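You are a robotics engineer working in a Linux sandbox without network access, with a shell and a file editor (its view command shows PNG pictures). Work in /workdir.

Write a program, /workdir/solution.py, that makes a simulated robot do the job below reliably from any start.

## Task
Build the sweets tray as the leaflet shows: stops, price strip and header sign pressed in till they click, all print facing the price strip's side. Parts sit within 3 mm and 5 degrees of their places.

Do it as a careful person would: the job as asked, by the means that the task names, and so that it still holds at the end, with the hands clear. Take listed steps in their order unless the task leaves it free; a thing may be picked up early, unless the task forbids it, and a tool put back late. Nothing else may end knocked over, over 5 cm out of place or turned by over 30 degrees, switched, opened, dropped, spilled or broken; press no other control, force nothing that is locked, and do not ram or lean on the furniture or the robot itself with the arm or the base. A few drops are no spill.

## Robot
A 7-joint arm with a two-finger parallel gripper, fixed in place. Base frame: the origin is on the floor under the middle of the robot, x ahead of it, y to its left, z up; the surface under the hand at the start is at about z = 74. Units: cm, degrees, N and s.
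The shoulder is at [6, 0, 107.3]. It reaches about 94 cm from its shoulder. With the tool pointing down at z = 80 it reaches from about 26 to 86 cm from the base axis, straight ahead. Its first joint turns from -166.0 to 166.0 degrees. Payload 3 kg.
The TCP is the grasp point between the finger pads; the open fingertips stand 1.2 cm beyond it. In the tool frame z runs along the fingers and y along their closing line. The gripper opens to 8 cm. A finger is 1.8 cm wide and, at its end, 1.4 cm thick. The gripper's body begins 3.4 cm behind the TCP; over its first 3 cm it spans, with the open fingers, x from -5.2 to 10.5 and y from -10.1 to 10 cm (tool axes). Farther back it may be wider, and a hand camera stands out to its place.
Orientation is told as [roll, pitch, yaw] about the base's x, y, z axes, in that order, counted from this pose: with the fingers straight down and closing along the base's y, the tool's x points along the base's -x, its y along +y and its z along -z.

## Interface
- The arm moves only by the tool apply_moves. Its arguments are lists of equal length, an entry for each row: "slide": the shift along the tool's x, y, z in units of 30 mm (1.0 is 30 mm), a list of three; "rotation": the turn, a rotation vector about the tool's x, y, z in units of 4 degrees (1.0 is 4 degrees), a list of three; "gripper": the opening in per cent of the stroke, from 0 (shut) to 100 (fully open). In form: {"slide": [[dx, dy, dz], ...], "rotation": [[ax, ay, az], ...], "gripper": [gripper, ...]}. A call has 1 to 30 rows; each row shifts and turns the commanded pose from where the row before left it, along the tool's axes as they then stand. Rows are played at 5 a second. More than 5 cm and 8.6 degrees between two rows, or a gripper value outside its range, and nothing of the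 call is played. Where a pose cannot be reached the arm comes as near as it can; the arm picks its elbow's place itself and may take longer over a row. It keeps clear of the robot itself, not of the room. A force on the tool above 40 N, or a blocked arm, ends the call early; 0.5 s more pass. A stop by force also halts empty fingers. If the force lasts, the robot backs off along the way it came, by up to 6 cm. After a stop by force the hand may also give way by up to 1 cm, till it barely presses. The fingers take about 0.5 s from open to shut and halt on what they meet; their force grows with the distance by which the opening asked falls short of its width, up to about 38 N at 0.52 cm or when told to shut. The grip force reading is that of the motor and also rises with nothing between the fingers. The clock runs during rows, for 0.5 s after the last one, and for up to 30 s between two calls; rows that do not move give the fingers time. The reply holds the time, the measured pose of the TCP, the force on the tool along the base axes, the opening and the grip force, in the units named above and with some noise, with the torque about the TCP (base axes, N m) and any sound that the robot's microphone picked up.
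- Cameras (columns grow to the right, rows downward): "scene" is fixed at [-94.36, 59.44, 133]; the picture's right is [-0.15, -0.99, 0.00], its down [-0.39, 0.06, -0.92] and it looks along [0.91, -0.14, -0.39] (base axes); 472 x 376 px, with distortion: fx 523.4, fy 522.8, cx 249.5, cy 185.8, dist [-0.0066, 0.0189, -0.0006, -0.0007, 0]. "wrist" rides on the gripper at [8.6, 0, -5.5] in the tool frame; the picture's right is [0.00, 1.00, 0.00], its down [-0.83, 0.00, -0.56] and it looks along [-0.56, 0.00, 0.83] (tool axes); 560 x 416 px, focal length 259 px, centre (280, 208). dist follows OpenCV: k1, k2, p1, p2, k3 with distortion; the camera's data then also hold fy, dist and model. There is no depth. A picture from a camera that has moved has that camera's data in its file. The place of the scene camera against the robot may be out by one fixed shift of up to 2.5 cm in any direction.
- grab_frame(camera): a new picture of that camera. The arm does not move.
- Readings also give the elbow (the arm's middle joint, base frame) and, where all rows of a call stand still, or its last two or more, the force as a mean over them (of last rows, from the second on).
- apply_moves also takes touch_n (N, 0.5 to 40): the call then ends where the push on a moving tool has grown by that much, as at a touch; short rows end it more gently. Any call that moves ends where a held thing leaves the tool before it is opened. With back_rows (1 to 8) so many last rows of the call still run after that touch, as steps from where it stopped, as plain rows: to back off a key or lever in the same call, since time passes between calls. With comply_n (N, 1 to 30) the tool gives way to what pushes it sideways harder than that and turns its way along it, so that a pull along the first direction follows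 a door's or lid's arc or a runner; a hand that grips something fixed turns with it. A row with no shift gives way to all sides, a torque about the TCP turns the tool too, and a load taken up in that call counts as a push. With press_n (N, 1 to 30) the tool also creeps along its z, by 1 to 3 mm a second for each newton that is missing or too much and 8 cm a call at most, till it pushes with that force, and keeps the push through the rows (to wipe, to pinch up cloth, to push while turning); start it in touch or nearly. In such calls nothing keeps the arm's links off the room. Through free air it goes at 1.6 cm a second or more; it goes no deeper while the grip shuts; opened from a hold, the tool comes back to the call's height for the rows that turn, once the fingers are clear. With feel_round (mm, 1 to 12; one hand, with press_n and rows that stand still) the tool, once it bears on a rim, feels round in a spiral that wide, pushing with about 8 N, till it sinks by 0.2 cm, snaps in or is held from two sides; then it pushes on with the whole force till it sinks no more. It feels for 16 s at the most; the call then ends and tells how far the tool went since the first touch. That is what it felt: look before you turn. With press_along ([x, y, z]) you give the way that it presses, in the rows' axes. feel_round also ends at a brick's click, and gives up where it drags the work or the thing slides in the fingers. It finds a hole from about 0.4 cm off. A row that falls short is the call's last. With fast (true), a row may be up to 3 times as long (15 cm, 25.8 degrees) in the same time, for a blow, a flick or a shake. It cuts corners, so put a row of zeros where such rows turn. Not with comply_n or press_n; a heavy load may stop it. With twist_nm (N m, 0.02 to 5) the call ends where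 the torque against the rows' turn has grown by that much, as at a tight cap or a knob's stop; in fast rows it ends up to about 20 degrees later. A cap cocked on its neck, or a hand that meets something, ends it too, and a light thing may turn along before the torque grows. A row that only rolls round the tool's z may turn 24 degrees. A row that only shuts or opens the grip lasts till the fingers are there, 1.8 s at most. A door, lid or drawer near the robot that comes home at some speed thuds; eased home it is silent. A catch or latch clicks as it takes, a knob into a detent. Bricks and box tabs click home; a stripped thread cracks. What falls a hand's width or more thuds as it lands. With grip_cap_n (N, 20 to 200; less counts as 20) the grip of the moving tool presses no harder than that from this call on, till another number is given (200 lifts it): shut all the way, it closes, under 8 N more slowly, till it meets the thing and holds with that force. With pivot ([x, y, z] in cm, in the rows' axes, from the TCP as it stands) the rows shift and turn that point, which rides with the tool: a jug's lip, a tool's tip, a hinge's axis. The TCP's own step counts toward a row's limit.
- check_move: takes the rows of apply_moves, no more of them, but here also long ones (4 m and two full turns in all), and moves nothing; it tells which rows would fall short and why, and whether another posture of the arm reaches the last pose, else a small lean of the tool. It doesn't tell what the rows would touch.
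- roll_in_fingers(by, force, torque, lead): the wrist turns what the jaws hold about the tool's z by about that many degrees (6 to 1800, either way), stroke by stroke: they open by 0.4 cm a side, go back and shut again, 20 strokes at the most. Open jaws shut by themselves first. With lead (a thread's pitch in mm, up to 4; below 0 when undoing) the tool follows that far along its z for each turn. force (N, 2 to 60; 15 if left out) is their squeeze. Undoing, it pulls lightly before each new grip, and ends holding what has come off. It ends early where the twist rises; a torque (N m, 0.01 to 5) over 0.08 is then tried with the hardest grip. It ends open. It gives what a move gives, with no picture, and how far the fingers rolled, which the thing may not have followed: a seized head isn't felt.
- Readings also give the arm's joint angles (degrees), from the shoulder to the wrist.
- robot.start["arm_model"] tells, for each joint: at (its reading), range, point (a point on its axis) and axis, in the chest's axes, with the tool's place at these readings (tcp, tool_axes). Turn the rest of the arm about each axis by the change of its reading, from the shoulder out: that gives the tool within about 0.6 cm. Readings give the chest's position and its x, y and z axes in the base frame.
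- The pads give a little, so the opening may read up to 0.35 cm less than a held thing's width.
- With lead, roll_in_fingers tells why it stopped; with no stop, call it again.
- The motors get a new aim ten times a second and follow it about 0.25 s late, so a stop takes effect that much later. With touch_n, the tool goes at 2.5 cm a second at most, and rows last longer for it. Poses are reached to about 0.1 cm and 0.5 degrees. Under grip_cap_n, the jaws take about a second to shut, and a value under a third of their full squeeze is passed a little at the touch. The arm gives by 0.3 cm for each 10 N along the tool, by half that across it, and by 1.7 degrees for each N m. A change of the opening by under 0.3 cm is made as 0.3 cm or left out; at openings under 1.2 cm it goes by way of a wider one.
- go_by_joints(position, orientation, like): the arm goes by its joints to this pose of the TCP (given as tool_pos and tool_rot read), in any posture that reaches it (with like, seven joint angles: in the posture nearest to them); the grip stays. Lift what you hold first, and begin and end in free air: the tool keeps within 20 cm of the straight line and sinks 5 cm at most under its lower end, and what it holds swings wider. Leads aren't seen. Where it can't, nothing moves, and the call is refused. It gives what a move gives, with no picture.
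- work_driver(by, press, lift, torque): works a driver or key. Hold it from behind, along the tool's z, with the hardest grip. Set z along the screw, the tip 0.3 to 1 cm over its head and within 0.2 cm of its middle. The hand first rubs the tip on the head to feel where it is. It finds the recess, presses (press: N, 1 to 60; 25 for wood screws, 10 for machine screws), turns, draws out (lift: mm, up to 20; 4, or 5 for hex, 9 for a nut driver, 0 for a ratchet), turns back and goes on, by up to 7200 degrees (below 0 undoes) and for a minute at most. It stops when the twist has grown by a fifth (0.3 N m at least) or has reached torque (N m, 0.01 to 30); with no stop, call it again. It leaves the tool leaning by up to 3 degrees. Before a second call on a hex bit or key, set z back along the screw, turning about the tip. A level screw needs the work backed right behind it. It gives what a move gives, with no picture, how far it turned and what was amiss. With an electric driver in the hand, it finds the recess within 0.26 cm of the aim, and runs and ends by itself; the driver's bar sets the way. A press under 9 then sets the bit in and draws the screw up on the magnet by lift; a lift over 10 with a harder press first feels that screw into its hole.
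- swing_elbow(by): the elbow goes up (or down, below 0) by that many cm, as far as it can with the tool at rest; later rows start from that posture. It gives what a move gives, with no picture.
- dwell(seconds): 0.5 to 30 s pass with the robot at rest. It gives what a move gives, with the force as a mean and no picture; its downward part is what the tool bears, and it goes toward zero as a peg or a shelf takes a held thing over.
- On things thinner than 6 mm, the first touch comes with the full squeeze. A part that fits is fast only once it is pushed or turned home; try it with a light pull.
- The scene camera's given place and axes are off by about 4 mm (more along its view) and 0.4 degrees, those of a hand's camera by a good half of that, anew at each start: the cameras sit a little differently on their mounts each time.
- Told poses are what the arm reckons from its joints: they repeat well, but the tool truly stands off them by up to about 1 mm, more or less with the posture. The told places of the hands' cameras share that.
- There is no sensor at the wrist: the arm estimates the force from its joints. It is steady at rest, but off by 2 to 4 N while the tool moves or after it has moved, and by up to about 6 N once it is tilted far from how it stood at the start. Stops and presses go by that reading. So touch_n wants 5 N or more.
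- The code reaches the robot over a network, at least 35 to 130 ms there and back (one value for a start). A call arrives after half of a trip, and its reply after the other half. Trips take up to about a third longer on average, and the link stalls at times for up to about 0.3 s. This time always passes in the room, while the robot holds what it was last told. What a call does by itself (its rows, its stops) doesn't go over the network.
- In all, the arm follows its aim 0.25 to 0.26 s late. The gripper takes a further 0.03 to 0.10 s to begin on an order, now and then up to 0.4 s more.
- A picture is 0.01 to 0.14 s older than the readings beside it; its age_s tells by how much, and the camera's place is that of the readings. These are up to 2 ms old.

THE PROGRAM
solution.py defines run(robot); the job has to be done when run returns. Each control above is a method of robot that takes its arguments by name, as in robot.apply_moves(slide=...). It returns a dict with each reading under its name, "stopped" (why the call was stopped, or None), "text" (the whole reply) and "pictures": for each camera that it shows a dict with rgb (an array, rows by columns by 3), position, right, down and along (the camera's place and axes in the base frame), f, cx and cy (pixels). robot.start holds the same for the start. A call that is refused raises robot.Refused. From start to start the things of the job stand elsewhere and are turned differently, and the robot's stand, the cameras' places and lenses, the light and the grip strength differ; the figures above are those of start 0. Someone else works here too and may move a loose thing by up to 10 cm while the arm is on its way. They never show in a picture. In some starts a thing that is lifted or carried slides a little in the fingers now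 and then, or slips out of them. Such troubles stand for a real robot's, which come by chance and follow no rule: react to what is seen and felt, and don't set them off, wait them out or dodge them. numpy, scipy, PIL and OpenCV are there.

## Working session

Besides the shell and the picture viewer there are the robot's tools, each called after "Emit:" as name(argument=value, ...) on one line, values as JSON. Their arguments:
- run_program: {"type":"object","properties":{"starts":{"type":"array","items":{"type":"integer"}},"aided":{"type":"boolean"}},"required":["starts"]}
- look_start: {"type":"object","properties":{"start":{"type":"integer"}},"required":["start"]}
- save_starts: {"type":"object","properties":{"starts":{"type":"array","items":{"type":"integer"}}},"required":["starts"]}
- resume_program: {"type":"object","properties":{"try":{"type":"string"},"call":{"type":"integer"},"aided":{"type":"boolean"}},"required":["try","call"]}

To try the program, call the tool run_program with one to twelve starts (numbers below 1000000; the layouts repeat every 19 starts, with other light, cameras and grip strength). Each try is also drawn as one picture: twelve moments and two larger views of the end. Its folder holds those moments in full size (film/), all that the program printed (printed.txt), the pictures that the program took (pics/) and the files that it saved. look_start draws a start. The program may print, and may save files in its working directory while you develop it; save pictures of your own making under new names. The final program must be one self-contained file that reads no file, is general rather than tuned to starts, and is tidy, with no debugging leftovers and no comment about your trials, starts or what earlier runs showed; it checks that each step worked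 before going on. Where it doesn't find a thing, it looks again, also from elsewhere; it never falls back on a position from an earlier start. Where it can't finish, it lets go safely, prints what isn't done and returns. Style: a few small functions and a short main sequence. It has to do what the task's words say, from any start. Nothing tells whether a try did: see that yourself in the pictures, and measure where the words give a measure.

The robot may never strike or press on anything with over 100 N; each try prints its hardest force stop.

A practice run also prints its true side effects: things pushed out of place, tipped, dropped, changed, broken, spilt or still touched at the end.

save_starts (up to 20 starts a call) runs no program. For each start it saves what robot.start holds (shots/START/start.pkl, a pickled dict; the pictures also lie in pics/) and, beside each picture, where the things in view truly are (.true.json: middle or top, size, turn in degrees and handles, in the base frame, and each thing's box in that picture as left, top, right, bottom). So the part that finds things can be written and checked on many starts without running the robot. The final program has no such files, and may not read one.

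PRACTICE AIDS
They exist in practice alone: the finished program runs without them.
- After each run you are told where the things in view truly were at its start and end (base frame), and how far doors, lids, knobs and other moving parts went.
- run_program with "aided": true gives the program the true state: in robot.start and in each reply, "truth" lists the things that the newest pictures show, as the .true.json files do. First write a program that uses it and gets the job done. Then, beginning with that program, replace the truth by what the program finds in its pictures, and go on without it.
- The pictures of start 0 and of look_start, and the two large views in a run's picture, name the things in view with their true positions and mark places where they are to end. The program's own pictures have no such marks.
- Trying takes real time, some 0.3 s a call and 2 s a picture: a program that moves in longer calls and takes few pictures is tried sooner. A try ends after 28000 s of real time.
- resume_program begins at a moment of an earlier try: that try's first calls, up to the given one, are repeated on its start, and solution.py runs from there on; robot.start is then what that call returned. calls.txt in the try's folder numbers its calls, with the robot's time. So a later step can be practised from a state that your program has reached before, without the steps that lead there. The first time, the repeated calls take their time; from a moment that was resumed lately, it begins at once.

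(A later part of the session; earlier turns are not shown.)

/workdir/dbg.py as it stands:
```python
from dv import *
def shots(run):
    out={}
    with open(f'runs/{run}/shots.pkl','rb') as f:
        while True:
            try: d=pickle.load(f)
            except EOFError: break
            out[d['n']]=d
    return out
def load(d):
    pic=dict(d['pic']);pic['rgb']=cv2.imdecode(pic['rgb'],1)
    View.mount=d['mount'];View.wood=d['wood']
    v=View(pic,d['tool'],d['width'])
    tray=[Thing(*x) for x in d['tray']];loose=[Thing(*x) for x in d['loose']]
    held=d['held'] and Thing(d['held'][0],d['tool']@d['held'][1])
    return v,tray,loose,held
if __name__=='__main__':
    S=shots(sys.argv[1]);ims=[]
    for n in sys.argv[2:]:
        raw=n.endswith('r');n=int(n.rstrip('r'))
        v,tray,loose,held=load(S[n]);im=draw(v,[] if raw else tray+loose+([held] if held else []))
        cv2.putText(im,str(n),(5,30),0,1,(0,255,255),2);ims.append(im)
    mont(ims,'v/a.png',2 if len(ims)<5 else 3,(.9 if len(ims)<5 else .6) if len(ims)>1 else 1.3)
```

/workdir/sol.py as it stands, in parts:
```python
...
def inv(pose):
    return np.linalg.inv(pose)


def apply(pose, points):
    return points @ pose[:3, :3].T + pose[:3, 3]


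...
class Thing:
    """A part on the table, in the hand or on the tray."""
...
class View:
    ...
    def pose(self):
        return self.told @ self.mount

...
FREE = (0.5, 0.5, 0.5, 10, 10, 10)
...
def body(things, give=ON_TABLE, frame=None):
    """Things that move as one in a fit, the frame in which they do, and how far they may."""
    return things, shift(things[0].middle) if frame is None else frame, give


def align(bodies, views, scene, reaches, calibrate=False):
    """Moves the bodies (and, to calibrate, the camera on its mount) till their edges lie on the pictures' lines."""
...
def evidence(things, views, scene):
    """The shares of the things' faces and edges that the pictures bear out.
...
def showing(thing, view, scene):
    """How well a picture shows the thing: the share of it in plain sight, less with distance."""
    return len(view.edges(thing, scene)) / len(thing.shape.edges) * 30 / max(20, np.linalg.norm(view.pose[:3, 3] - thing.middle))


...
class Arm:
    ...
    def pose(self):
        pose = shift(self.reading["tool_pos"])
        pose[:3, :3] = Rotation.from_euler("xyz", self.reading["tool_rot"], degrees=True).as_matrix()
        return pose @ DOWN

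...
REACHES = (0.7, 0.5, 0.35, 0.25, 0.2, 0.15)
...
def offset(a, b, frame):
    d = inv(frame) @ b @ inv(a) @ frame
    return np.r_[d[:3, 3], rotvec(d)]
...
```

View /workdir/v/a.png

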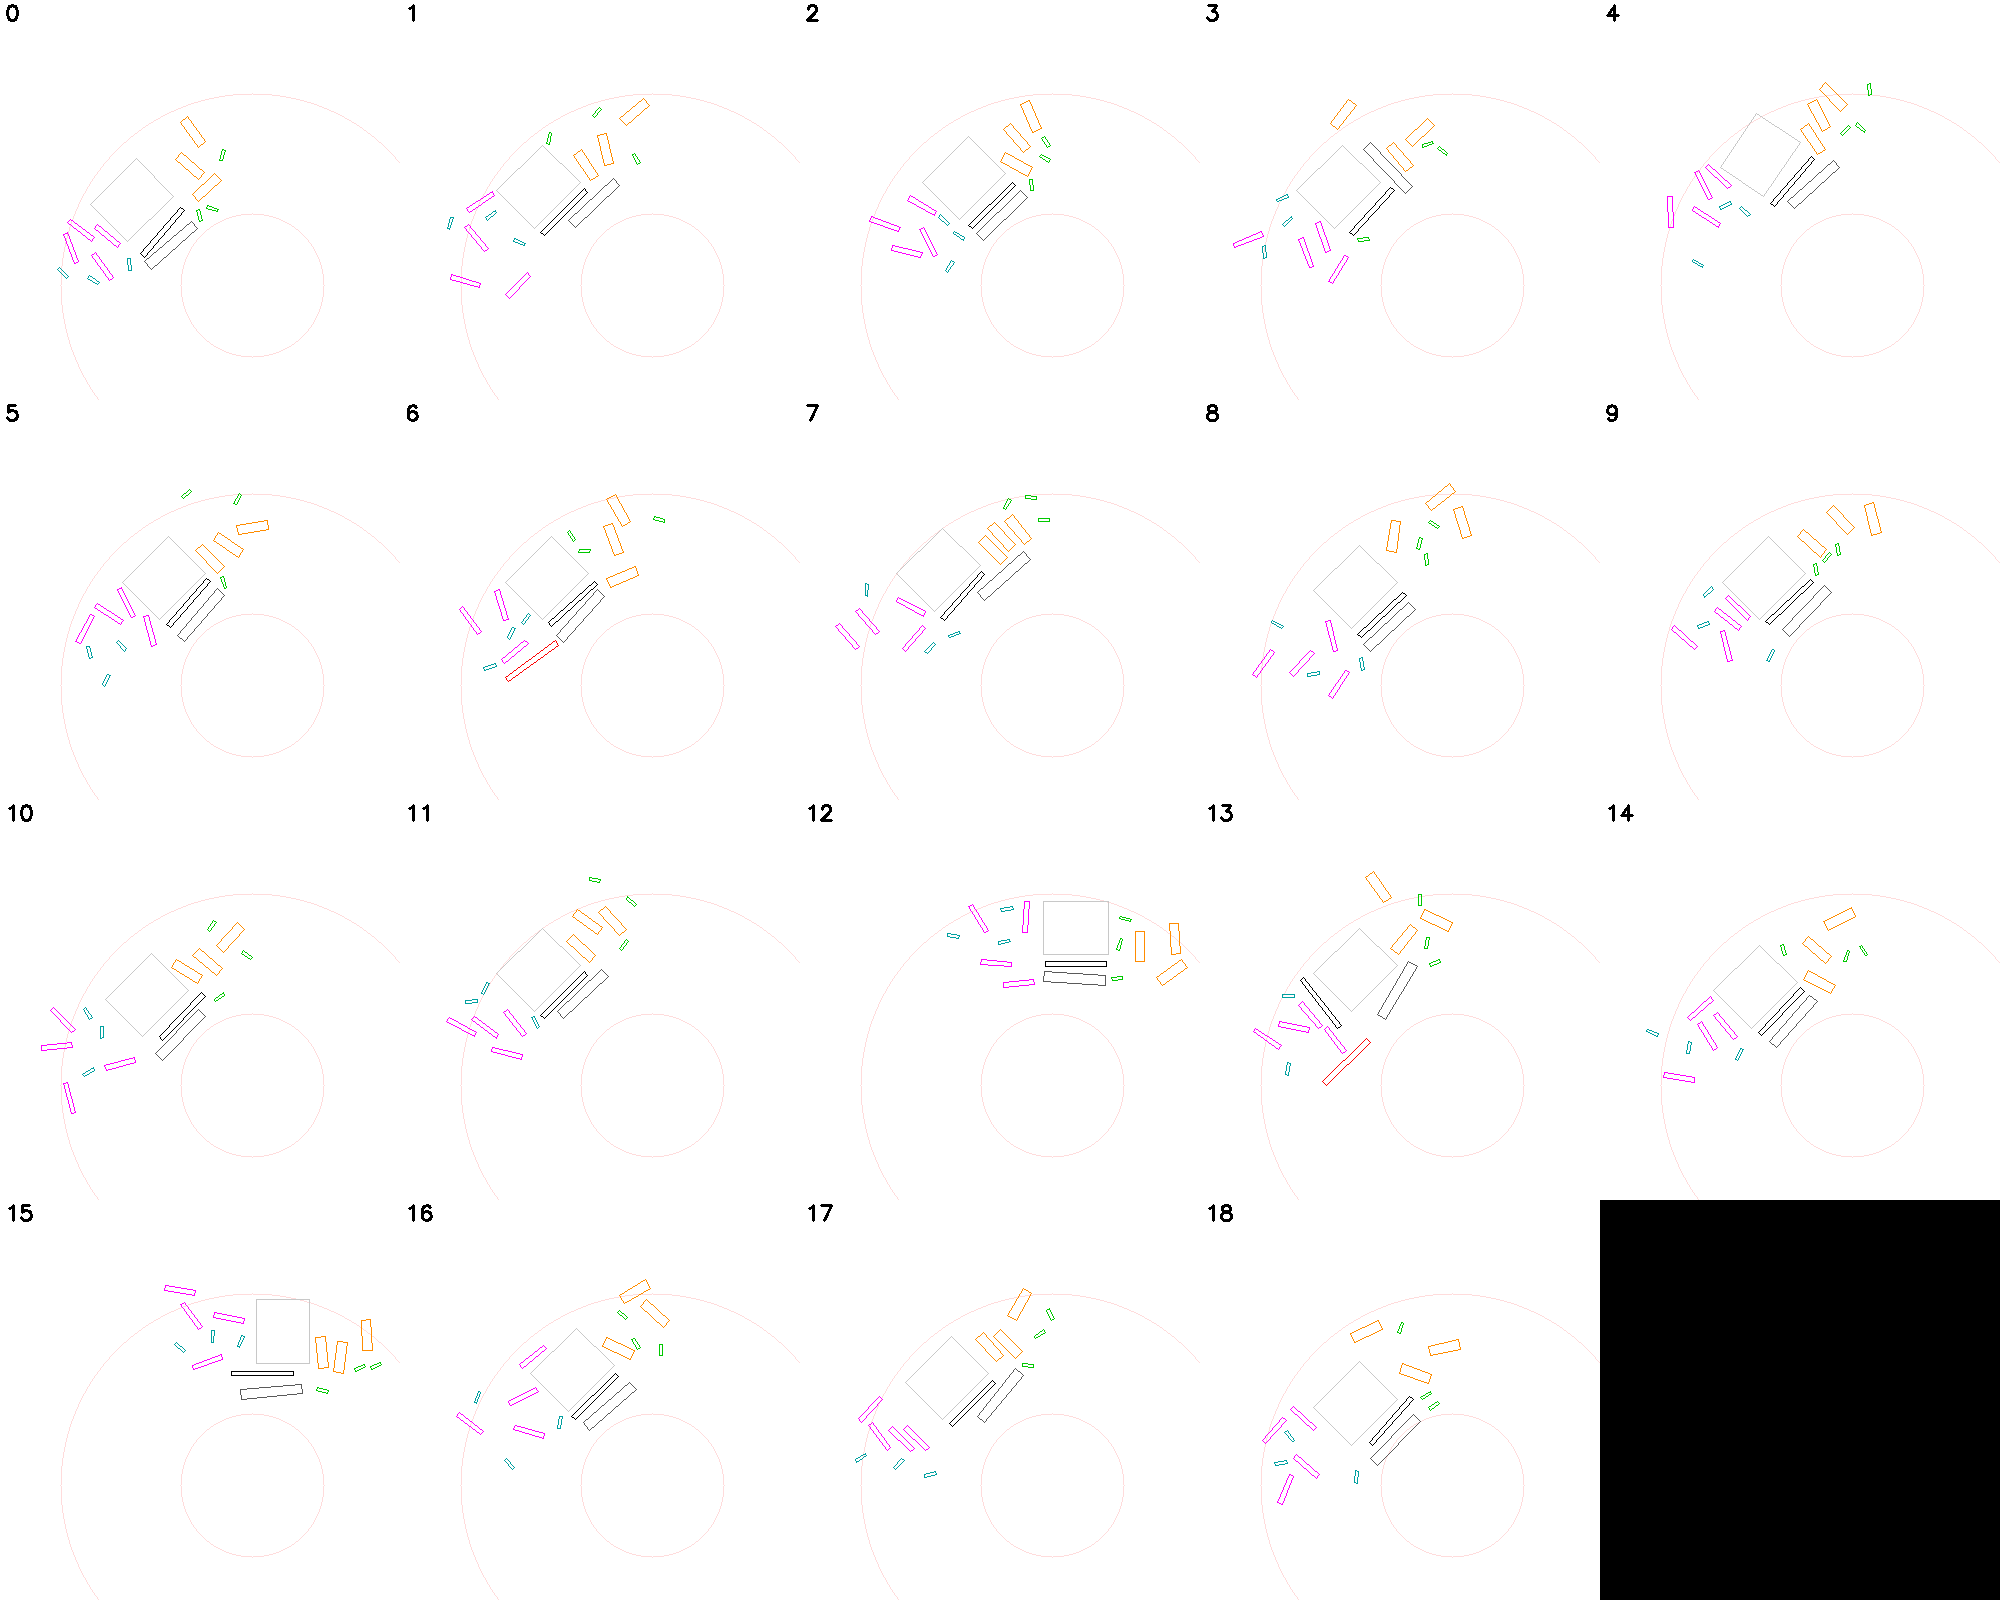

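```bash
cd /workdir && export OMP_NUM_THREADS=1 OPENBLAS_NUM_THREADS=1; cat > t1.py <<'E'
from dbg import *
for run in ['011_start8','011_start12','011_start2']:
    S=shots(run);N=max(S)
    # per picture: fit the tray, then every seated part alone
    acc={}
    for n in range(20,N+1):
        v,tray,loose,held=load(S[n])
        if len(tray)<2: continue
        scene=tray+loose+([held] if held else [])
        if showing(tray[0],v,scene)<.25 or np.linalg.norm((v.pose[:3,3]-tray[0].middle)[:2])>22: continue
        align([body(tray,(1,1,.1,.15,.15,30))],[v],scene,REACHES)
        for k,t in enumerate(tray):
            if showing(t,v,scene)>.25:
                p=Thing(t.name,t.pose);align([body([p],(.3,.3,.01,.05,.05,2))],[v],[u for u in scene if u is not t],REACHES[2:])
                fr=tray[0].pose.copy();fr[:3,3]=t.middle
                acc.setdefault((k,t.name),[]).append(offset(t.pose,p.pose,fr)[[0,1,5]])
    print(run)
    for k,a in sorted(acc.items()): a=np.array(a);print('  ',k,len(a),np.median(a,0),np.subtract(*np.percentile(a,[84,16],0))/2)
E
time python t1.py
```

```text
011_start8
   (0, 'base') 20 [ 0. -0. -0.] [0.03 0.01 0.06]
   (1, 'wide rail') 20 [ 0.   -0.   -0.07] [0.01 0.01 0.05]
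   (2, 'narrow rail') 12 [0.01 0.01 0.1 ] [0.01 0.02 0.14]
   (3, 'pusher') 7 [-0.01  0.    0.07] [0.01 0.01 0.08]
   (4, 'pusher') 6 [0.02 0.03 0.03] [0.02 0.01 0.16]
   (5, 'pusher') 5 [-0.01  0.03 -0.06] [0.03 0.03 0.05]
   (6, 'divider') 3 [ 0.01  0.02 -0.15] [0.01 0.03 0.15]
   (7, 'divider') 4 [-0.02 -0.03  0.07] [0.01 0.03 0.18]
   (8, 'divider') 4 [-0.02  0.01  0.24] [0.01 0.02 0.04]
   (9, 'divider') 2 [ 0.02  0.04 -0.28] [0. 0. 0.]
   (10, 'stop') 3 [ 0.04  0.02 -0.09] [0.05 0.02 0.13]
   (11, 'stop') 2 [ 0.06  0.02 -0.12] [0.01 0.01 0.07]
   (12, 'stop') 2 [ 0.11  0.02 -0.08] [0.05 0.01 0.01]
   (15, 'yellow tag') 1 [-0.23 -0.19  0.59] [0. 0. 0.]
   (16, 'green tag') 1 [-0.06 -0.16  0.16] [0. 0. 0.]
   (17, 'header') 1 [ 0.04 -0.03 -0.05] [0. 0. 0.]
011_start12
   (0, 'base') 16 [ 0.01  0.01 -0.1 ] [0.04 0.01 0.05]
   (1, 'wide rail') 16 [-0.   -0.01 -0.01] [0.01 0.01 0.04]
   (2, 'narrow rail') 12 [-0.    0.01  0.08] [0.01 0.01 0.07]
   (3, 'pusher') 8 [ 0.02 -0.    0.15] [0.01 0.01 0.11]
   (4, 'pusher') 6 [0.01 0.   0.22] [0.01 0.   0.05]
   (5, 'pusher') 3 [-0.04 -0.04  0.17] [0.   0.   0.04]
   (6, 'divider') 4 [ 0.01 -0.02  0.12] [0.01 0.02 0.02]
   (7, 'divider') 3 [-0.02  0.12 -0.21] [0.01 0.02 0.11]
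   (10, 'stop') 1 [ 0.02  0.03 -0.05] [0. 0. 0.]
011_start2
   (0, 'base') 18 [ 0.01  0.01 -0.01] [0.02 0.01 0.06]
   (1, 'wide rail') 18 [-0.01  0.01  0.07] [0.01 0.01 0.05]
   (2, 'narrow rail') 9 [-0.   -0.01 -0.13] [0.01 0.07 0.21]
   (3, 'pusher') 10 [ 0.   -0.02  0.13] [0.   0.02 0.12]
   (4, 'pusher') 7 [-0.   -0.05  0.26] [0.01 0.01 0.08]
   (5, 'pusher') 8 [ 0.02 -0.05  0.29] [0.01 0.02 0.52]
   (6, 'divider') 2 [-0.   -0.    0.08] [0.   0.   0.05]
   (7, 'divider') 1 [ 0.01  0.   -0.24] [0. 0. 0.]
   (8, 'divider') 2 [-0.    0.06 -0.07] [0.   0.   0.01]
   (9, 'divider') 2 [-0.03 -0.06  0.29] [0.   0.01 0.08]
   (10, 'stop') 1 [-0.1   0.02 -0.7 ] [0. 0. 0.]
   (11, 'stop') 1 [-0.04  0.01  0.12] [0. 0. 0.]
   (12, 'stop') 1 [ 0.01  0.   -0.03] [0. 0. 0.]
real	0m8.954s
user	0m8.710s
sys	0m0.188s
```

```bash
cd /workdir && python dbg.py 011_start8 52 53 54 129 130 134 99 100 149
```

```text
(no output)
```

View /workdir/v/a.png

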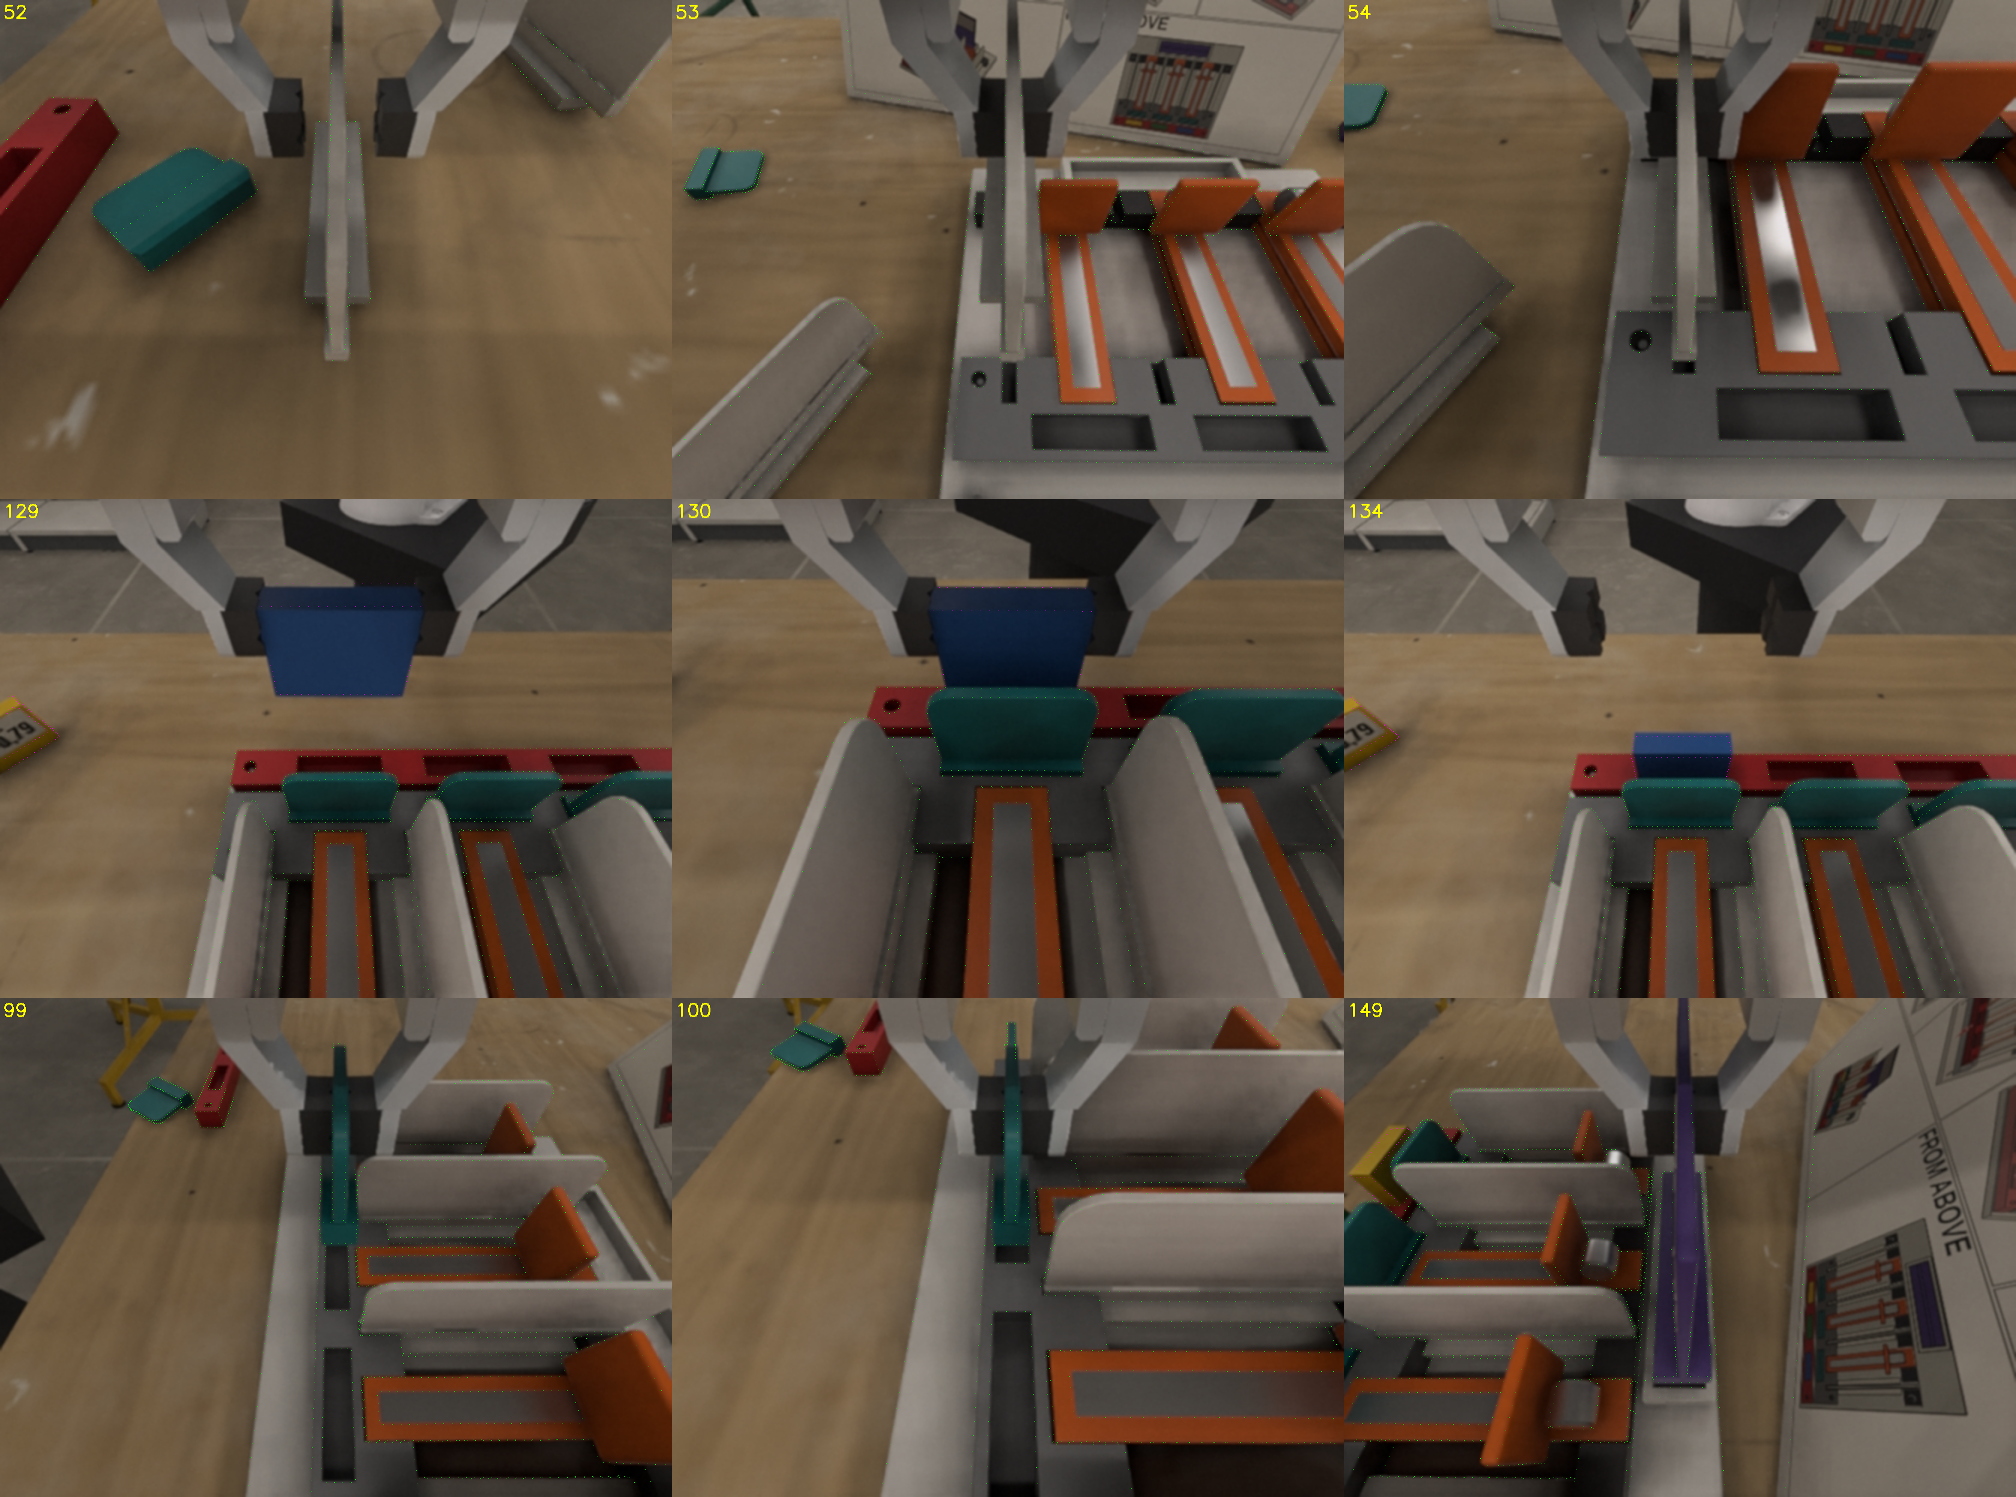

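```bash
cd /workdir && export OMP_NUM_THREADS=1 OPENBLAS_NUM_THREADS=1; cat > t1.py <<'E'
from dbg import *
for run in ['011_start8','011_start12','011_start2']:
    S=shots(run);N=max(S)
    for n in range(20,N+1):
        v,tray,loose,held=load(S[n])
        if len(tray)<14: continue
        scene=tray+loose+([held] if held else [])
        if np.linalg.norm((v.pose[:3,3]-tray[0].middle)[:2])>28: continue
        align([body(tray[:13],(1,1,.1,.15,.15,30))],[v],scene,REACHES)
        for t,s in zip(tray[13:],S[n]['seats'][12:]): t.pose=tray[0].pose@s
        out=[]
        for k,t in list(enumerate(tray))[13:]:
            if showing(t,v,scene)>.1:
                p=Thing(t.name,t.pose);align([body([p],(.3,.3,.01,.05,.05,2))],[v],[u for u in scene if u is not t],REACHES[2:])
                fr=tray[0].pose.copy();fr[:3,3]=t.middle
                out.append(f'{t.name} {offset(t.pose,p.pose,fr)[[0,1,5]]}')
        print(run,n,apply(inv(tray[0].pose),v.pose[:3,3]).round(),*out)
v,tray,loose,held=load(shots('011_start8')[155]);V=[load(shots('011_start8')[n])[0] for n in (152,153,154,155)]
align([body(tray[:13],(1,1,.1,.15,.15,30))],V,tray,REACHES)
for t,s in zip(tray[13:],shots('011_start8')[155]['seats'][12:]): t.pose=tray[0].pose@s
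for t in tray:
    p=Thing(t.name,t.pose);o=[u for u in tray if u is not t];e=evidence([p],V,o);align([body([p],FREE)],V,o,REACHES)
    fr=tray[0].pose.copy();fr[:3,3]=t.middle
    print(t.name,offset(t.pose,p.pose,fr),np.array(e),np.array(evidence([p],V,o)))
E
time python t1.py
```

```text
011_start8 123 [  3. -10.  17.] strip [-0.02  0.01 -0.1 ]
011_start8 124 [ 0. -1. 15.] strip [-0.04 -0.14  0.08]
011_start8 125 [-10.  -1.  15.] strip [-0.01 -0.03 -0.02]
011_start8 126 [10. -1. 15.] strip [-0.05 -0.03 -0.02]
011_start8 129 [ 7. -1. 18.] strip [-0.05 -0.03 -0.07]
011_start8 130 [ 7. -1. 13.] strip [-0.04 -0.01 -0.45]
011_start8 131 [ 7. -1. 13.] strip [-0.04 -0.04 -0.24]
011_start8 132 [ 7. -1. 13.] strip [-0.04 -0.05 -0.11]
011_start8 133 [ 7. -1. 13.] strip [-0.05 -0.04 -0.25]
011_start8 134 [ 7. -1. 18.] strip [-0.06 -0.03 -0.14] blue tag [-0.07 -0.15 -0.27]
011_start8 137 [-7. -1. 18.] strip [-0.01 -0.03 -0.09] blue tag [ 0.11 -0.15 -0.35]
011_start8 138 [-7. -1. 13.] strip [-0.03 -0.05 -0.16]
011_start8 139 [-7. -1. 13.] strip [-0.03 -0.04 -0.15]
011_start8 140 [-7. -1. 18.] strip [-0.01 -0.02 -0.06] blue tag [ 0.11 -0.16 -0.33] yellow tag [-0.07 -0.14  0.5 ]
011_start8 143 [ 0. -1. 18.] strip [-0.04 -0.04 -0.15] blue tag [ 0.01 -0.17 -0.29] yellow tag [-0.16 -0.15  0.56]
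011_start8 144 [ 0. -1. 13.] strip [-0.02 -0.05 -0.11] blue tag [ 0.11 -0.27  0.24] yellow tag [-0.25 -0.27 -0.18]
011_start8 145 [ 0. -1. 18.] strip [-0.04 -0.05 -0.15] blue tag [ 0.01 -0.16 -0.3 ] yellow tag [-0.16 -0.15  0.4 ] green tag [ 0.02 -0.13 -0.07]
011_start8 148 [ 9.  9. 24.] strip [ 0.03 -0.01 -0.13] yellow tag [-0.21 -0.2   0.66] green tag [-0.05 -0.16  0.01]
011_start8 149 [ 9.  9. 19.] yellow tag [-0.29 -0.29  0.53]
011_start8 150 [ 9.  9. 19.] yellow tag [-0.28 -0.28  0.54]
011_start8 151 [ 9.  9. 24.] yellow tag [-0.22 -0.2   0.6 ] green tag [-0.06 -0.17  0.18] header [ 0.06 -0.08 -0.12]
011_start8 152 [-8. -5. 29.] strip [-0.01 -0.08 -0.02] blue tag [ 0.03 -0.07 -0.56] yellow tag [-0.08 -0.08  0.57] green tag [ 0.07 -0.04 -0.43] header [ 0.07  0.1  -0.37]
011_start8 153 [ -0. -12.  29.] strip [-0.03 -0.02 -0.04] blue tag [-0.03 -0.01 -0.14] yellow tag [-0.05 -0.02  0.86] green tag [-0.01  0.02 -0.55] header [ 0.    0.08 -0.25]
011_start8 154 [ 8. -6. 29.] strip [-0.02 -0.04 -0.06] blue tag [-0.03 -0.06 -0.14] yellow tag [-0.13 -0.06  1.  ] green tag [-0.01 -0.01  0.28] header [-0.03  0.1   0.11]
011_start8 155 [ 2.  4. 29.] strip [-0.05  0.01 -0.18] blue tag [-0.07 -0.11 -0.49] yellow tag [-0.13 -0.1   0.58] green tag [-0.   -0.07  0.05]
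011_start12 105 [  4. -10.  17.] strip [ 0.03 -0.01 -0.05]
011_start12 106 [ -0. -18.  15.] strip [-0.01  0.04  0.05]
011_start12 107 [-10. -18.  15.] strip [-0.01 -0.02 -0.04]
011_start12 108 [ 10. -18.  15.] strip [-0.03 -0.02 -0.07]
011_start12 110 [ 26. -10.   8.]
011_start12 111 [ -0. -18.  18.] strip [-0.02 -0.02 -0.09]
011_start12 112 [ -0. -18.  13.] strip [-0.02 -0.02 -0.05]
011_start12 113 [ -0. -18.  18.] strip [-0.01 -0.01 -0.09] green tag [-0.06  0.05 -0.1 ]
011_start12 116 [ 7. -1. 18.] strip [-0.02 -0.06 -0.06] green tag [-0.15 -0.23 -0.48]
011_start12 117 [ 7. -1. 13.] strip [-0.02 -0.05 -0.2 ] green tag [-0.24 -0.35 -0.73]
011_start12 118 [ 7. -1. 18.] strip [-0.02 -0.05 -0.06] green tag [-0.15 -0.23 -0.47] blue tag [-0.05 -0.15 -0.  ]
011_start12 121 [23. -4. 11.]
011_start12 122 [23. -4. 15.]
011_start12 125 [ -7. -18.  18.] strip [-0.02 -0.01 -0.12] green tag [ 0.06  0.07 -0.83] blue tag [0.13 0.12 0.16]
011_start12 126 [ -7. -18.  13.] strip [-0.02 -0.01 -0.07] green tag [ 0.14  0.16 -1.56] blue tag [-0.06  0.    0.15]
011_start12 127 [ -7. -18.  18.] strip [-0.    0.01 -0.08] green tag [ 0.06  0.07 -0.96] blue tag [0.13 0.13 0.34] yellow tag [-0.05  0.08 -0.37]
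011_start2 132 [  3. -10.  17.] strip [ 0.05  0.04 -0.36]
011_start2 133 [-0. -1. 15.] strip [-0.03 -0.11 -0.08]
011_start2 134 [-10.  -1.  15.] strip [ 0.04 -0.01  0.19]
011_start2 135 [ 10. -18.  15.] strip [0.02 0.02 0.1 ]
011_start2 138 [-0. -1. 18.] strip [ 0.04 -0.01  0.18]
011_start2 139 [-0. -1. 13.] strip [ 0.04 -0.02  0.17]
011_start2 140 [-0. -1. 13.] strip [ 0.04 -0.02  0.22]
011_start2 141 [-0. -1. 13.] strip [ 0.04 -0.01  0.17]
011_start2 142 [-0. -1. 13.] strip [ 0.04 -0.01  0.21]
011_start2 147 [-0. -1. 18.] strip [ 0.04 -0.    0.15]
011_start2 148 [-0. -1. 13.] strip [ 0.04 -0.01  0.2 ]
011_start2 149 [-0. -1. 13.] strip [ 0.04 -0.01  0.24]
011_start2 150 [-0. -1. 13.] strip [ 0.04 -0.01  0.21]
011_start2 151 [-0. -1. 13.] strip [ 0.04 -0.02  0.23]
011_start2 156 [-0. -1. 18.] strip [0.04 0.   0.17]
011_start2 157 [-0.  2.  9.]
011_start2 158 [-0.  2.  9.]
011_start2 159 [-0.  2.  8.]
011_start2 160 [-0.  2.  9.]
011_start2 161 [ 18. -13.  33.]
011_start2 165 [ 11. -16.  16.]
011_start2 166 [ 11. -16.   8.]
011_start2 167 [  7. -18.  18.] strip [ 0.04 -0.02  0.01]
011_start2 168 [  7. -18.  13.] strip [ 0.02 -0.01 -0.02]
011_start2 169 [  7. -18.  18.] strip [ 0.04 -0.02  0.06] blue tag [-0.01  0.04  0.23]
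base [-0.04 -0.1  -0.02  0.57  0.03 -0.13] [0.41 0.52] [0.41 0.61]
wide rail [ 0.    0.01 -0.01 -0.14  0.09 -0.1 ] [0.91 0.71] [0.92 0.76]
narrow rail [-0.   -0.01  0.03  0.32  0.09 -0.05] [0.76 0.68] [0.75 0.7 ]
pusher [ 0.01 -0.02  0.02  0.01  0.63  0.14] [0.91 0.74] [0.91 0.75]
pusher [-0.01  0.01  0.02  0.14 -0.17  0.01] [0.93 0.74] [0.93 0.74]
pusher [-0.01  0.02  0.04 -0.1  -0.89 -0.09] [0.9  0.74] [0.89 0.74]
divider [ 0.04 -0.02  0.05  0.5  -0.32 -0.23] [0.64 0.66] [0.64 0.68]
divider [-0.02 -0.05  0.11  0.29  0.26  0.08] [0.72 0.68] [0.74 0.69]
divider [-0.04 -0.03  0.06  0.4   0.34  0.2 ] [0.62 0.66] [0.59 0.71]
divider [-0.01  0.01  0.    0.22  0.57 -0.46] [0.63 0.59] [0.62 0.6 ]
stop [ 0.03  0.07 -0.11  1.59  0.78 -0.17] [0.96 0.57] [0.93 0.65]
stop [ 0.01  0.06 -0.12  1.8  -0.12 -0.23] [0.94 0.63] [0.93 0.68]
stop [ 0.02  0.05 -0.12  1.8  -1.03  0.21] [0.95 0.69] [0.91 0.71]
strip [-0.03 -0.03 -0.09  1.48 -0.03 -0.05] [0.77 0.7 ] [0.8 0.8]
blue tag [-0.03 -0.02  0.1   0.48 -1.01 -0.19] [0.85 0.66] [0.86 0.78]
yellow tag [-0.07 -0.06  0.15 -1.05  0.55  0.91] [0.89 0.51] [0.89 0.75]
green tag [0.   0.06 0.16 0.93 0.28 0.36] [0.84 0.72] [0.83 0.74]
header [ 0.03 -0.09  0.12 -1.45  0.19  0.09] [0.9  0.52] [0.88 0.77]
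real	0m10.425s
user	0m10.265s
sys	0m0.156s
```

```bash
cd /workdir && export OMP_NUM_THREADS=1 OPENBLAS_NUM_THREADS=1; cat > t1.py <<'E'
from dbg import *
S=shots('011_start8')
for t in S[153]['truth']: print({k:v for k,v in t.items() if k!='box'})
S=shots('011_start12')
for t in S[max(S)]['truth']: print({k:v for k,v in t.items() if k!='box'})
E
python t1.py; grep -h -E "MOVE|inserted|press" runs/011_start{2,7,9,12}/printed.txt | cut -c1-110 | sed 's/\[[^]]*\] cost.*grip/ /' | awk '/MOVE/{printf "\n%s %s %s: ", $4,$5,$6; next} /inserted/{for(i=1;i<=NF;i++) if($i=="left") printf "%s%s ", $(i+1), substr($(i+2),1,1)} /press/{printf "P%s ",$5}' | cut -c1-100 | sort | head -80
```

```text
{'name': 'display tray base', 'centre': [47.2, 40.2, 75.5], 'size': [27.0, 22.0, 3.1], 'yaw': -45.0, 'tilt': 0, 'foot_top_z': [74.0, 77.1]}
{'name': 'narrow notched rail', 'centre': [51.5, 44.4, 76.6], 'size': [25.6, 2.0, 1.6], 'yaw': -45.0, 'tilt': 0, 'foot_top_z': [75.8, 77.4]}
{'name': 'wide notched rail', 'centre': [43.0, 35.8, 76.6], 'size': [25.6, 4.1, 1.6], 'yaw': -45.0, 'tilt': 0, 'foot_top_z': [75.8, 77.4]}
{'name': 'lane divider', 'centre': [50.0, 38.0, 78.9], 'size': [2.0, 12.8, 6.2], 'yaw': 135.0, 'tilt': 0, 'foot_top_z': [75.8, 82.0]}
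{'name': 'lane divider', 'centre': [55.1, 33.1, 78.9], 'size': [2.0, 12.8, 6.2], 'yaw': 135.0, 'tilt': 0, 'foot_top_z': [75.8, 82.0]}
{'name': 'lane divider', 'centre': [40.1, 47.9, 78.9], 'size': [2.0, 12.8, 6.2], 'yaw': -45.0, 'tilt': 0, 'foot_top_z': [75.8, 82.0]}
{'name': 'lane divider', 'centre': [45.0, 42.9, 78.9], 'size': [2.0, 12.8, 6.2], 'yaw': -45.0, 'tilt': 0, 'foot_top_z': [75.8, 82.0]}
{'name': 'spring pusher', 'centre': [42.6, 45.4, 78.7], 'size': [4.0, 12.8, 5.8], 'yaw': -45.0, 'tilt': 0, 'foot_top_z': [75.8, 81.6]}
{'name': 'price tag', 'centre': [35.5, 38.4, 78.4], 'size': [4.6, 1.2, 3.6], 'yaw': -44.0, 'tilt': 0, 'foot_top_z': [76.6, 80.2]}
{'name': 'spring pusher', 'centre': [52.5, 35.6, 78.7], 'size': [4.0, 12.8, 5.8], 'yaw': -45.0, 'tilt': 0, 'foot_top_z': [75.8, 81.6]}
{'name': 'price tag', 'centre': [40.5, 33.4, 78.4], 'size': [4.6, 1.2, 3.6], 'yaw': -45.0, 'tilt': 0, 'foot_top_z': [76.6, 80.2]}
{'name': 'spring pusher', 'centre': [47.6, 40.5, 78.7], 'size': [4.0, 12.8, 5.8], 'yaw': -45.0, 'tilt': 0, 'foot_top_z': [75.8, 81.6]}
{'name': 'price tag', 'centre': [45.4, 28.5, 78.4], 'size': [4.6, 1.2, 3.6], 'yaw': -45.0, 'tilt': 0, 'foot_top_z': [76.6, 80.2]}
{'name': 'front stop', 'centre': [42.3, 35.1, 78.6], 'size': [5.0, 1.2, 4.6], 'yaw': 135.0, 'tilt': 0, 'foot_top_z': [76.3, 80.9]}
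{'name': 'front stop', 'centre': [37.3, 40.1, 78.6], 'size': [5.0, 1.2, 4.6], 'yaw': -45.0, 'tilt': 0, 'foot_top_z': [76.3, 80.9]}
{'name': 'front stop', 'centre': [47.2, 30.2, 78.6], 'size': [5.0, 1.2, 4.6], 'yaw': -45.0, 'tilt': 0, 'foot_top_z': [76.3, 80.9]}
{'name': 'display tray base', 'centre': [71.8, -10.0, 75.5], 'size': [27.0, 22.0, 3.1], 'yaw': -90.0, 'tilt': 0, 'foot_top_z': [74.0, 77.1]}
{'name': 'narrow notched rail', 'centre': [77.8, -10.0, 76.6], 'size': [25.6, 2.0, 1.6], 'yaw': -90.0, 'tilt': 0, 'foot_top_z': [75.8, 77.4]}
{'name': 'wide notched rail', 'centre': [65.7, -10.1, 76.6], 'size': [25.6, 4.1, 1.6], 'yaw': -90.0, 'tilt': 0, 'foot_top_z': [75.8, 77.4]}
{'name': 'lane divider', 'centre': [72.3, -6.5, 78.9], 'size': [2.0, 12.8, 6.2], 'yaw': 90.0, 'tilt': 0, 'foot_top_z': [75.8, 82.0]}
{'name': 'lane divider', 'centre': [72.2, -13.5, 78.9], 'size': [2.0, 12.8, 6.2], 'yaw': 90.0, 'tilt': 0, 'foot_top_z': [75.8, 82.0]}
{'name': 'lane divider', 'centre': [72.2, -20.5, 78.9], 'size': [2.0, 12.8, 6.2], 'yaw': 90.0, 'tilt': 0, 'foot_top_z': [75.8, 82.0]}
{'name': 'lane divider', 'centre': [72.2, 0.5, 78.9], 'size': [2.0, 12.8, 6.2], 'yaw': -90.0, 'tilt': 0, 'foot_top_z': [75.8, 82.0]}
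{'name': 'spring pusher', 'centre': [72.2, -17.0, 78.7], 'size': [4.0, 12.8, 5.8], 'yaw': -90.0, 'tilt': 0, 'foot_top_z': [75.8, 81.6]}
{'name': 'price tag', 'centre': [62.2, -3.0, 78.4], 'size': [4.6, 1.2, 3.6], 'yaw': -90.0, 'tilt': 0, 'foot_top_z': [76.6, 80.2]}
{'name': 'spring pusher', 'centre': [72.2, -3.0, 78.7], 'size': [4.0, 12.8, 5.8], 'yaw': -90.0, 'tilt': 0, 'foot_top_z': [75.8, 81.6]}
{'name': 'price tag', 'centre': [62.2, -10.0, 78.4], 'size': [4.6, 1.2, 3.6], 'yaw': -90.0, 'tilt': 0, 'foot_top_z': [76.6, 80.2]}
{'name': 'spring pusher', 'centre': [72.2, -10.0, 78.7], 'size': [4.0, 12.8, 5.8], 'yaw': -90.0, 'tilt': 0, 'foot_top_z': [75.8, 81.6]}
{'name': 'price tag', 'centre': [62.3, -17.0, 78.4], 'size': [4.6, 1.2, 3.6], 'yaw': -90.0, 'tilt': 0, 'foot_top_z': [76.6, 80.2]}
{'name': 'front stop', 'centre': [64.7, -3.1, 78.6], 'size': [5.0, 1.2, 4.6], 'yaw': -90.0, 'tilt': 0, 'foot_top_z': [76.3, 80.9]}
{'name': 'front stop', 'centre': [64.7, -17.1, 78.6], 'size': [5.0, 1.2, 4.6], 'yaw': 90.0, 'tilt': 0, 'foot_top_z': [76.3, 80.9]}
{'name': 'front stop', 'centre': [64.7, -10.1, 78.6], 'size': [5.0, 1.2, 4.6], 'yaw': -90.0, 'tilt': 0, 'foot_top_z': [76.3, 80.9]}

MOVE blue tag: 0.17T 
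MOVE blue tag: 0.17T 
MOVE divider [0.: -0.01F 
MOVE divider [0.: -0.01F 
MOVE divider [0.: -0.02F 
MOVE divider [0.: -0.02T 
MOVE divider [0.: -0.03F 
MOVE divider [0.: -0.06F 
MOVE divider [0.: 0.01T 
MOVE divider [0.: 0.02F 
MOVE divider [0.: 0.03F 
MOVE divider [0.: 0.03F 
MOVE divider [0.: 0.05F 
MOVE divider [0.: 0.07F 
MOVE divider [0.: 0.08F 
MOVE divider [0.: 0.18F 
MOVE divider [0.: 0.23T 0.29T 0.25T 0.27T 
MOVE divider [0.: 0.24T 0.25T 0.26T 0.26T 
MOVE divider [0.: 0.27T 0.25T 0.26T 0.3T 
MOVE divider [0.: 0.2T 
MOVE divider [: 0.02F 
MOVE green tag: 0.16F 
MOVE green tag: 0.21T 0.93T 0.98T 0.93T 
MOVE green tag: 0.2T 0.92T 1.03T 1.2T 
MOVE green tag: 1.17T 1.14T 1.39T 1.22T 
MOVE narrow rail: -0.02F 
MOVE narrow rail: 0.02F 
MOVE narrow rail: 0.05F 
MOVE narrow rail: 0.0F 
MOVE pusher [0.: 
MOVE pusher [0.: -0.01F 
MOVE pusher [0.: -0.01F 
MOVE pusher [0.: -0.01F 
MOVE pusher [0.: -0.06F 
MOVE pusher [0.: -0.0F 
MOVE pusher [0.: -0.0F 
MOVE pusher [0.: 0.02F 
MOVE pusher [0.: 0.02F 
MOVE pusher [0.: 0.04F 
MOVE pusher [0.: 0.04F 
MOVE pusher [: 0.01F 
MOVE pusher [: 0.03F 
MOVE stop [0.: 
MOVE stop [0.: 
MOVE stop [0.: 
MOVE stop [0.: 
MOVE stop [0.: 
MOVE stop [0.: 
MOVE stop [0.: 
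MOVE stop [0.: 
MOVE stop [0.: 
MOVE stop [0.: 
MOVE stop [0.: 
MOVE stop [0.: 
MOVE stop [0.: 
MOVE stop [0.: 
MOVE stop [0.: 
MOVE stop [0.: 0.06F P22 P34 
MOVE stop [0.: 0.07F P22 P34 
MOVE stop [0.: 0.11F P22 P34 
MOVE stop [0.: 0.11F P22 P34 
MOVE stop [0.: 0.12T P22 P34 
MOVE stop [0.: 0.13T P22 P34 
MOVE stop [0.: 0.14T P22 P34 
MOVE stop [0.: 0.19T P22 P34 
MOVE stop [0.: 0.38T P22 P34 
MOVE stop [: 
MOVE stop [: 
MOVE stop [: 
MOVE strip [-12.1: 0.1F P22 P34 P22 P34 P22 P34 
MOVE strip [12.1: -0.03F P22 P34 P22 P34 P22 P34 
MOVE wide rail: 0.04F 
MOVE wide rail: 0.04F 
MOVE wide rail: 0.04F 
MOVE wide rail: 0.06F 
MOVE yellow tag: 
MOVE yellow tag: 0.16F 
```

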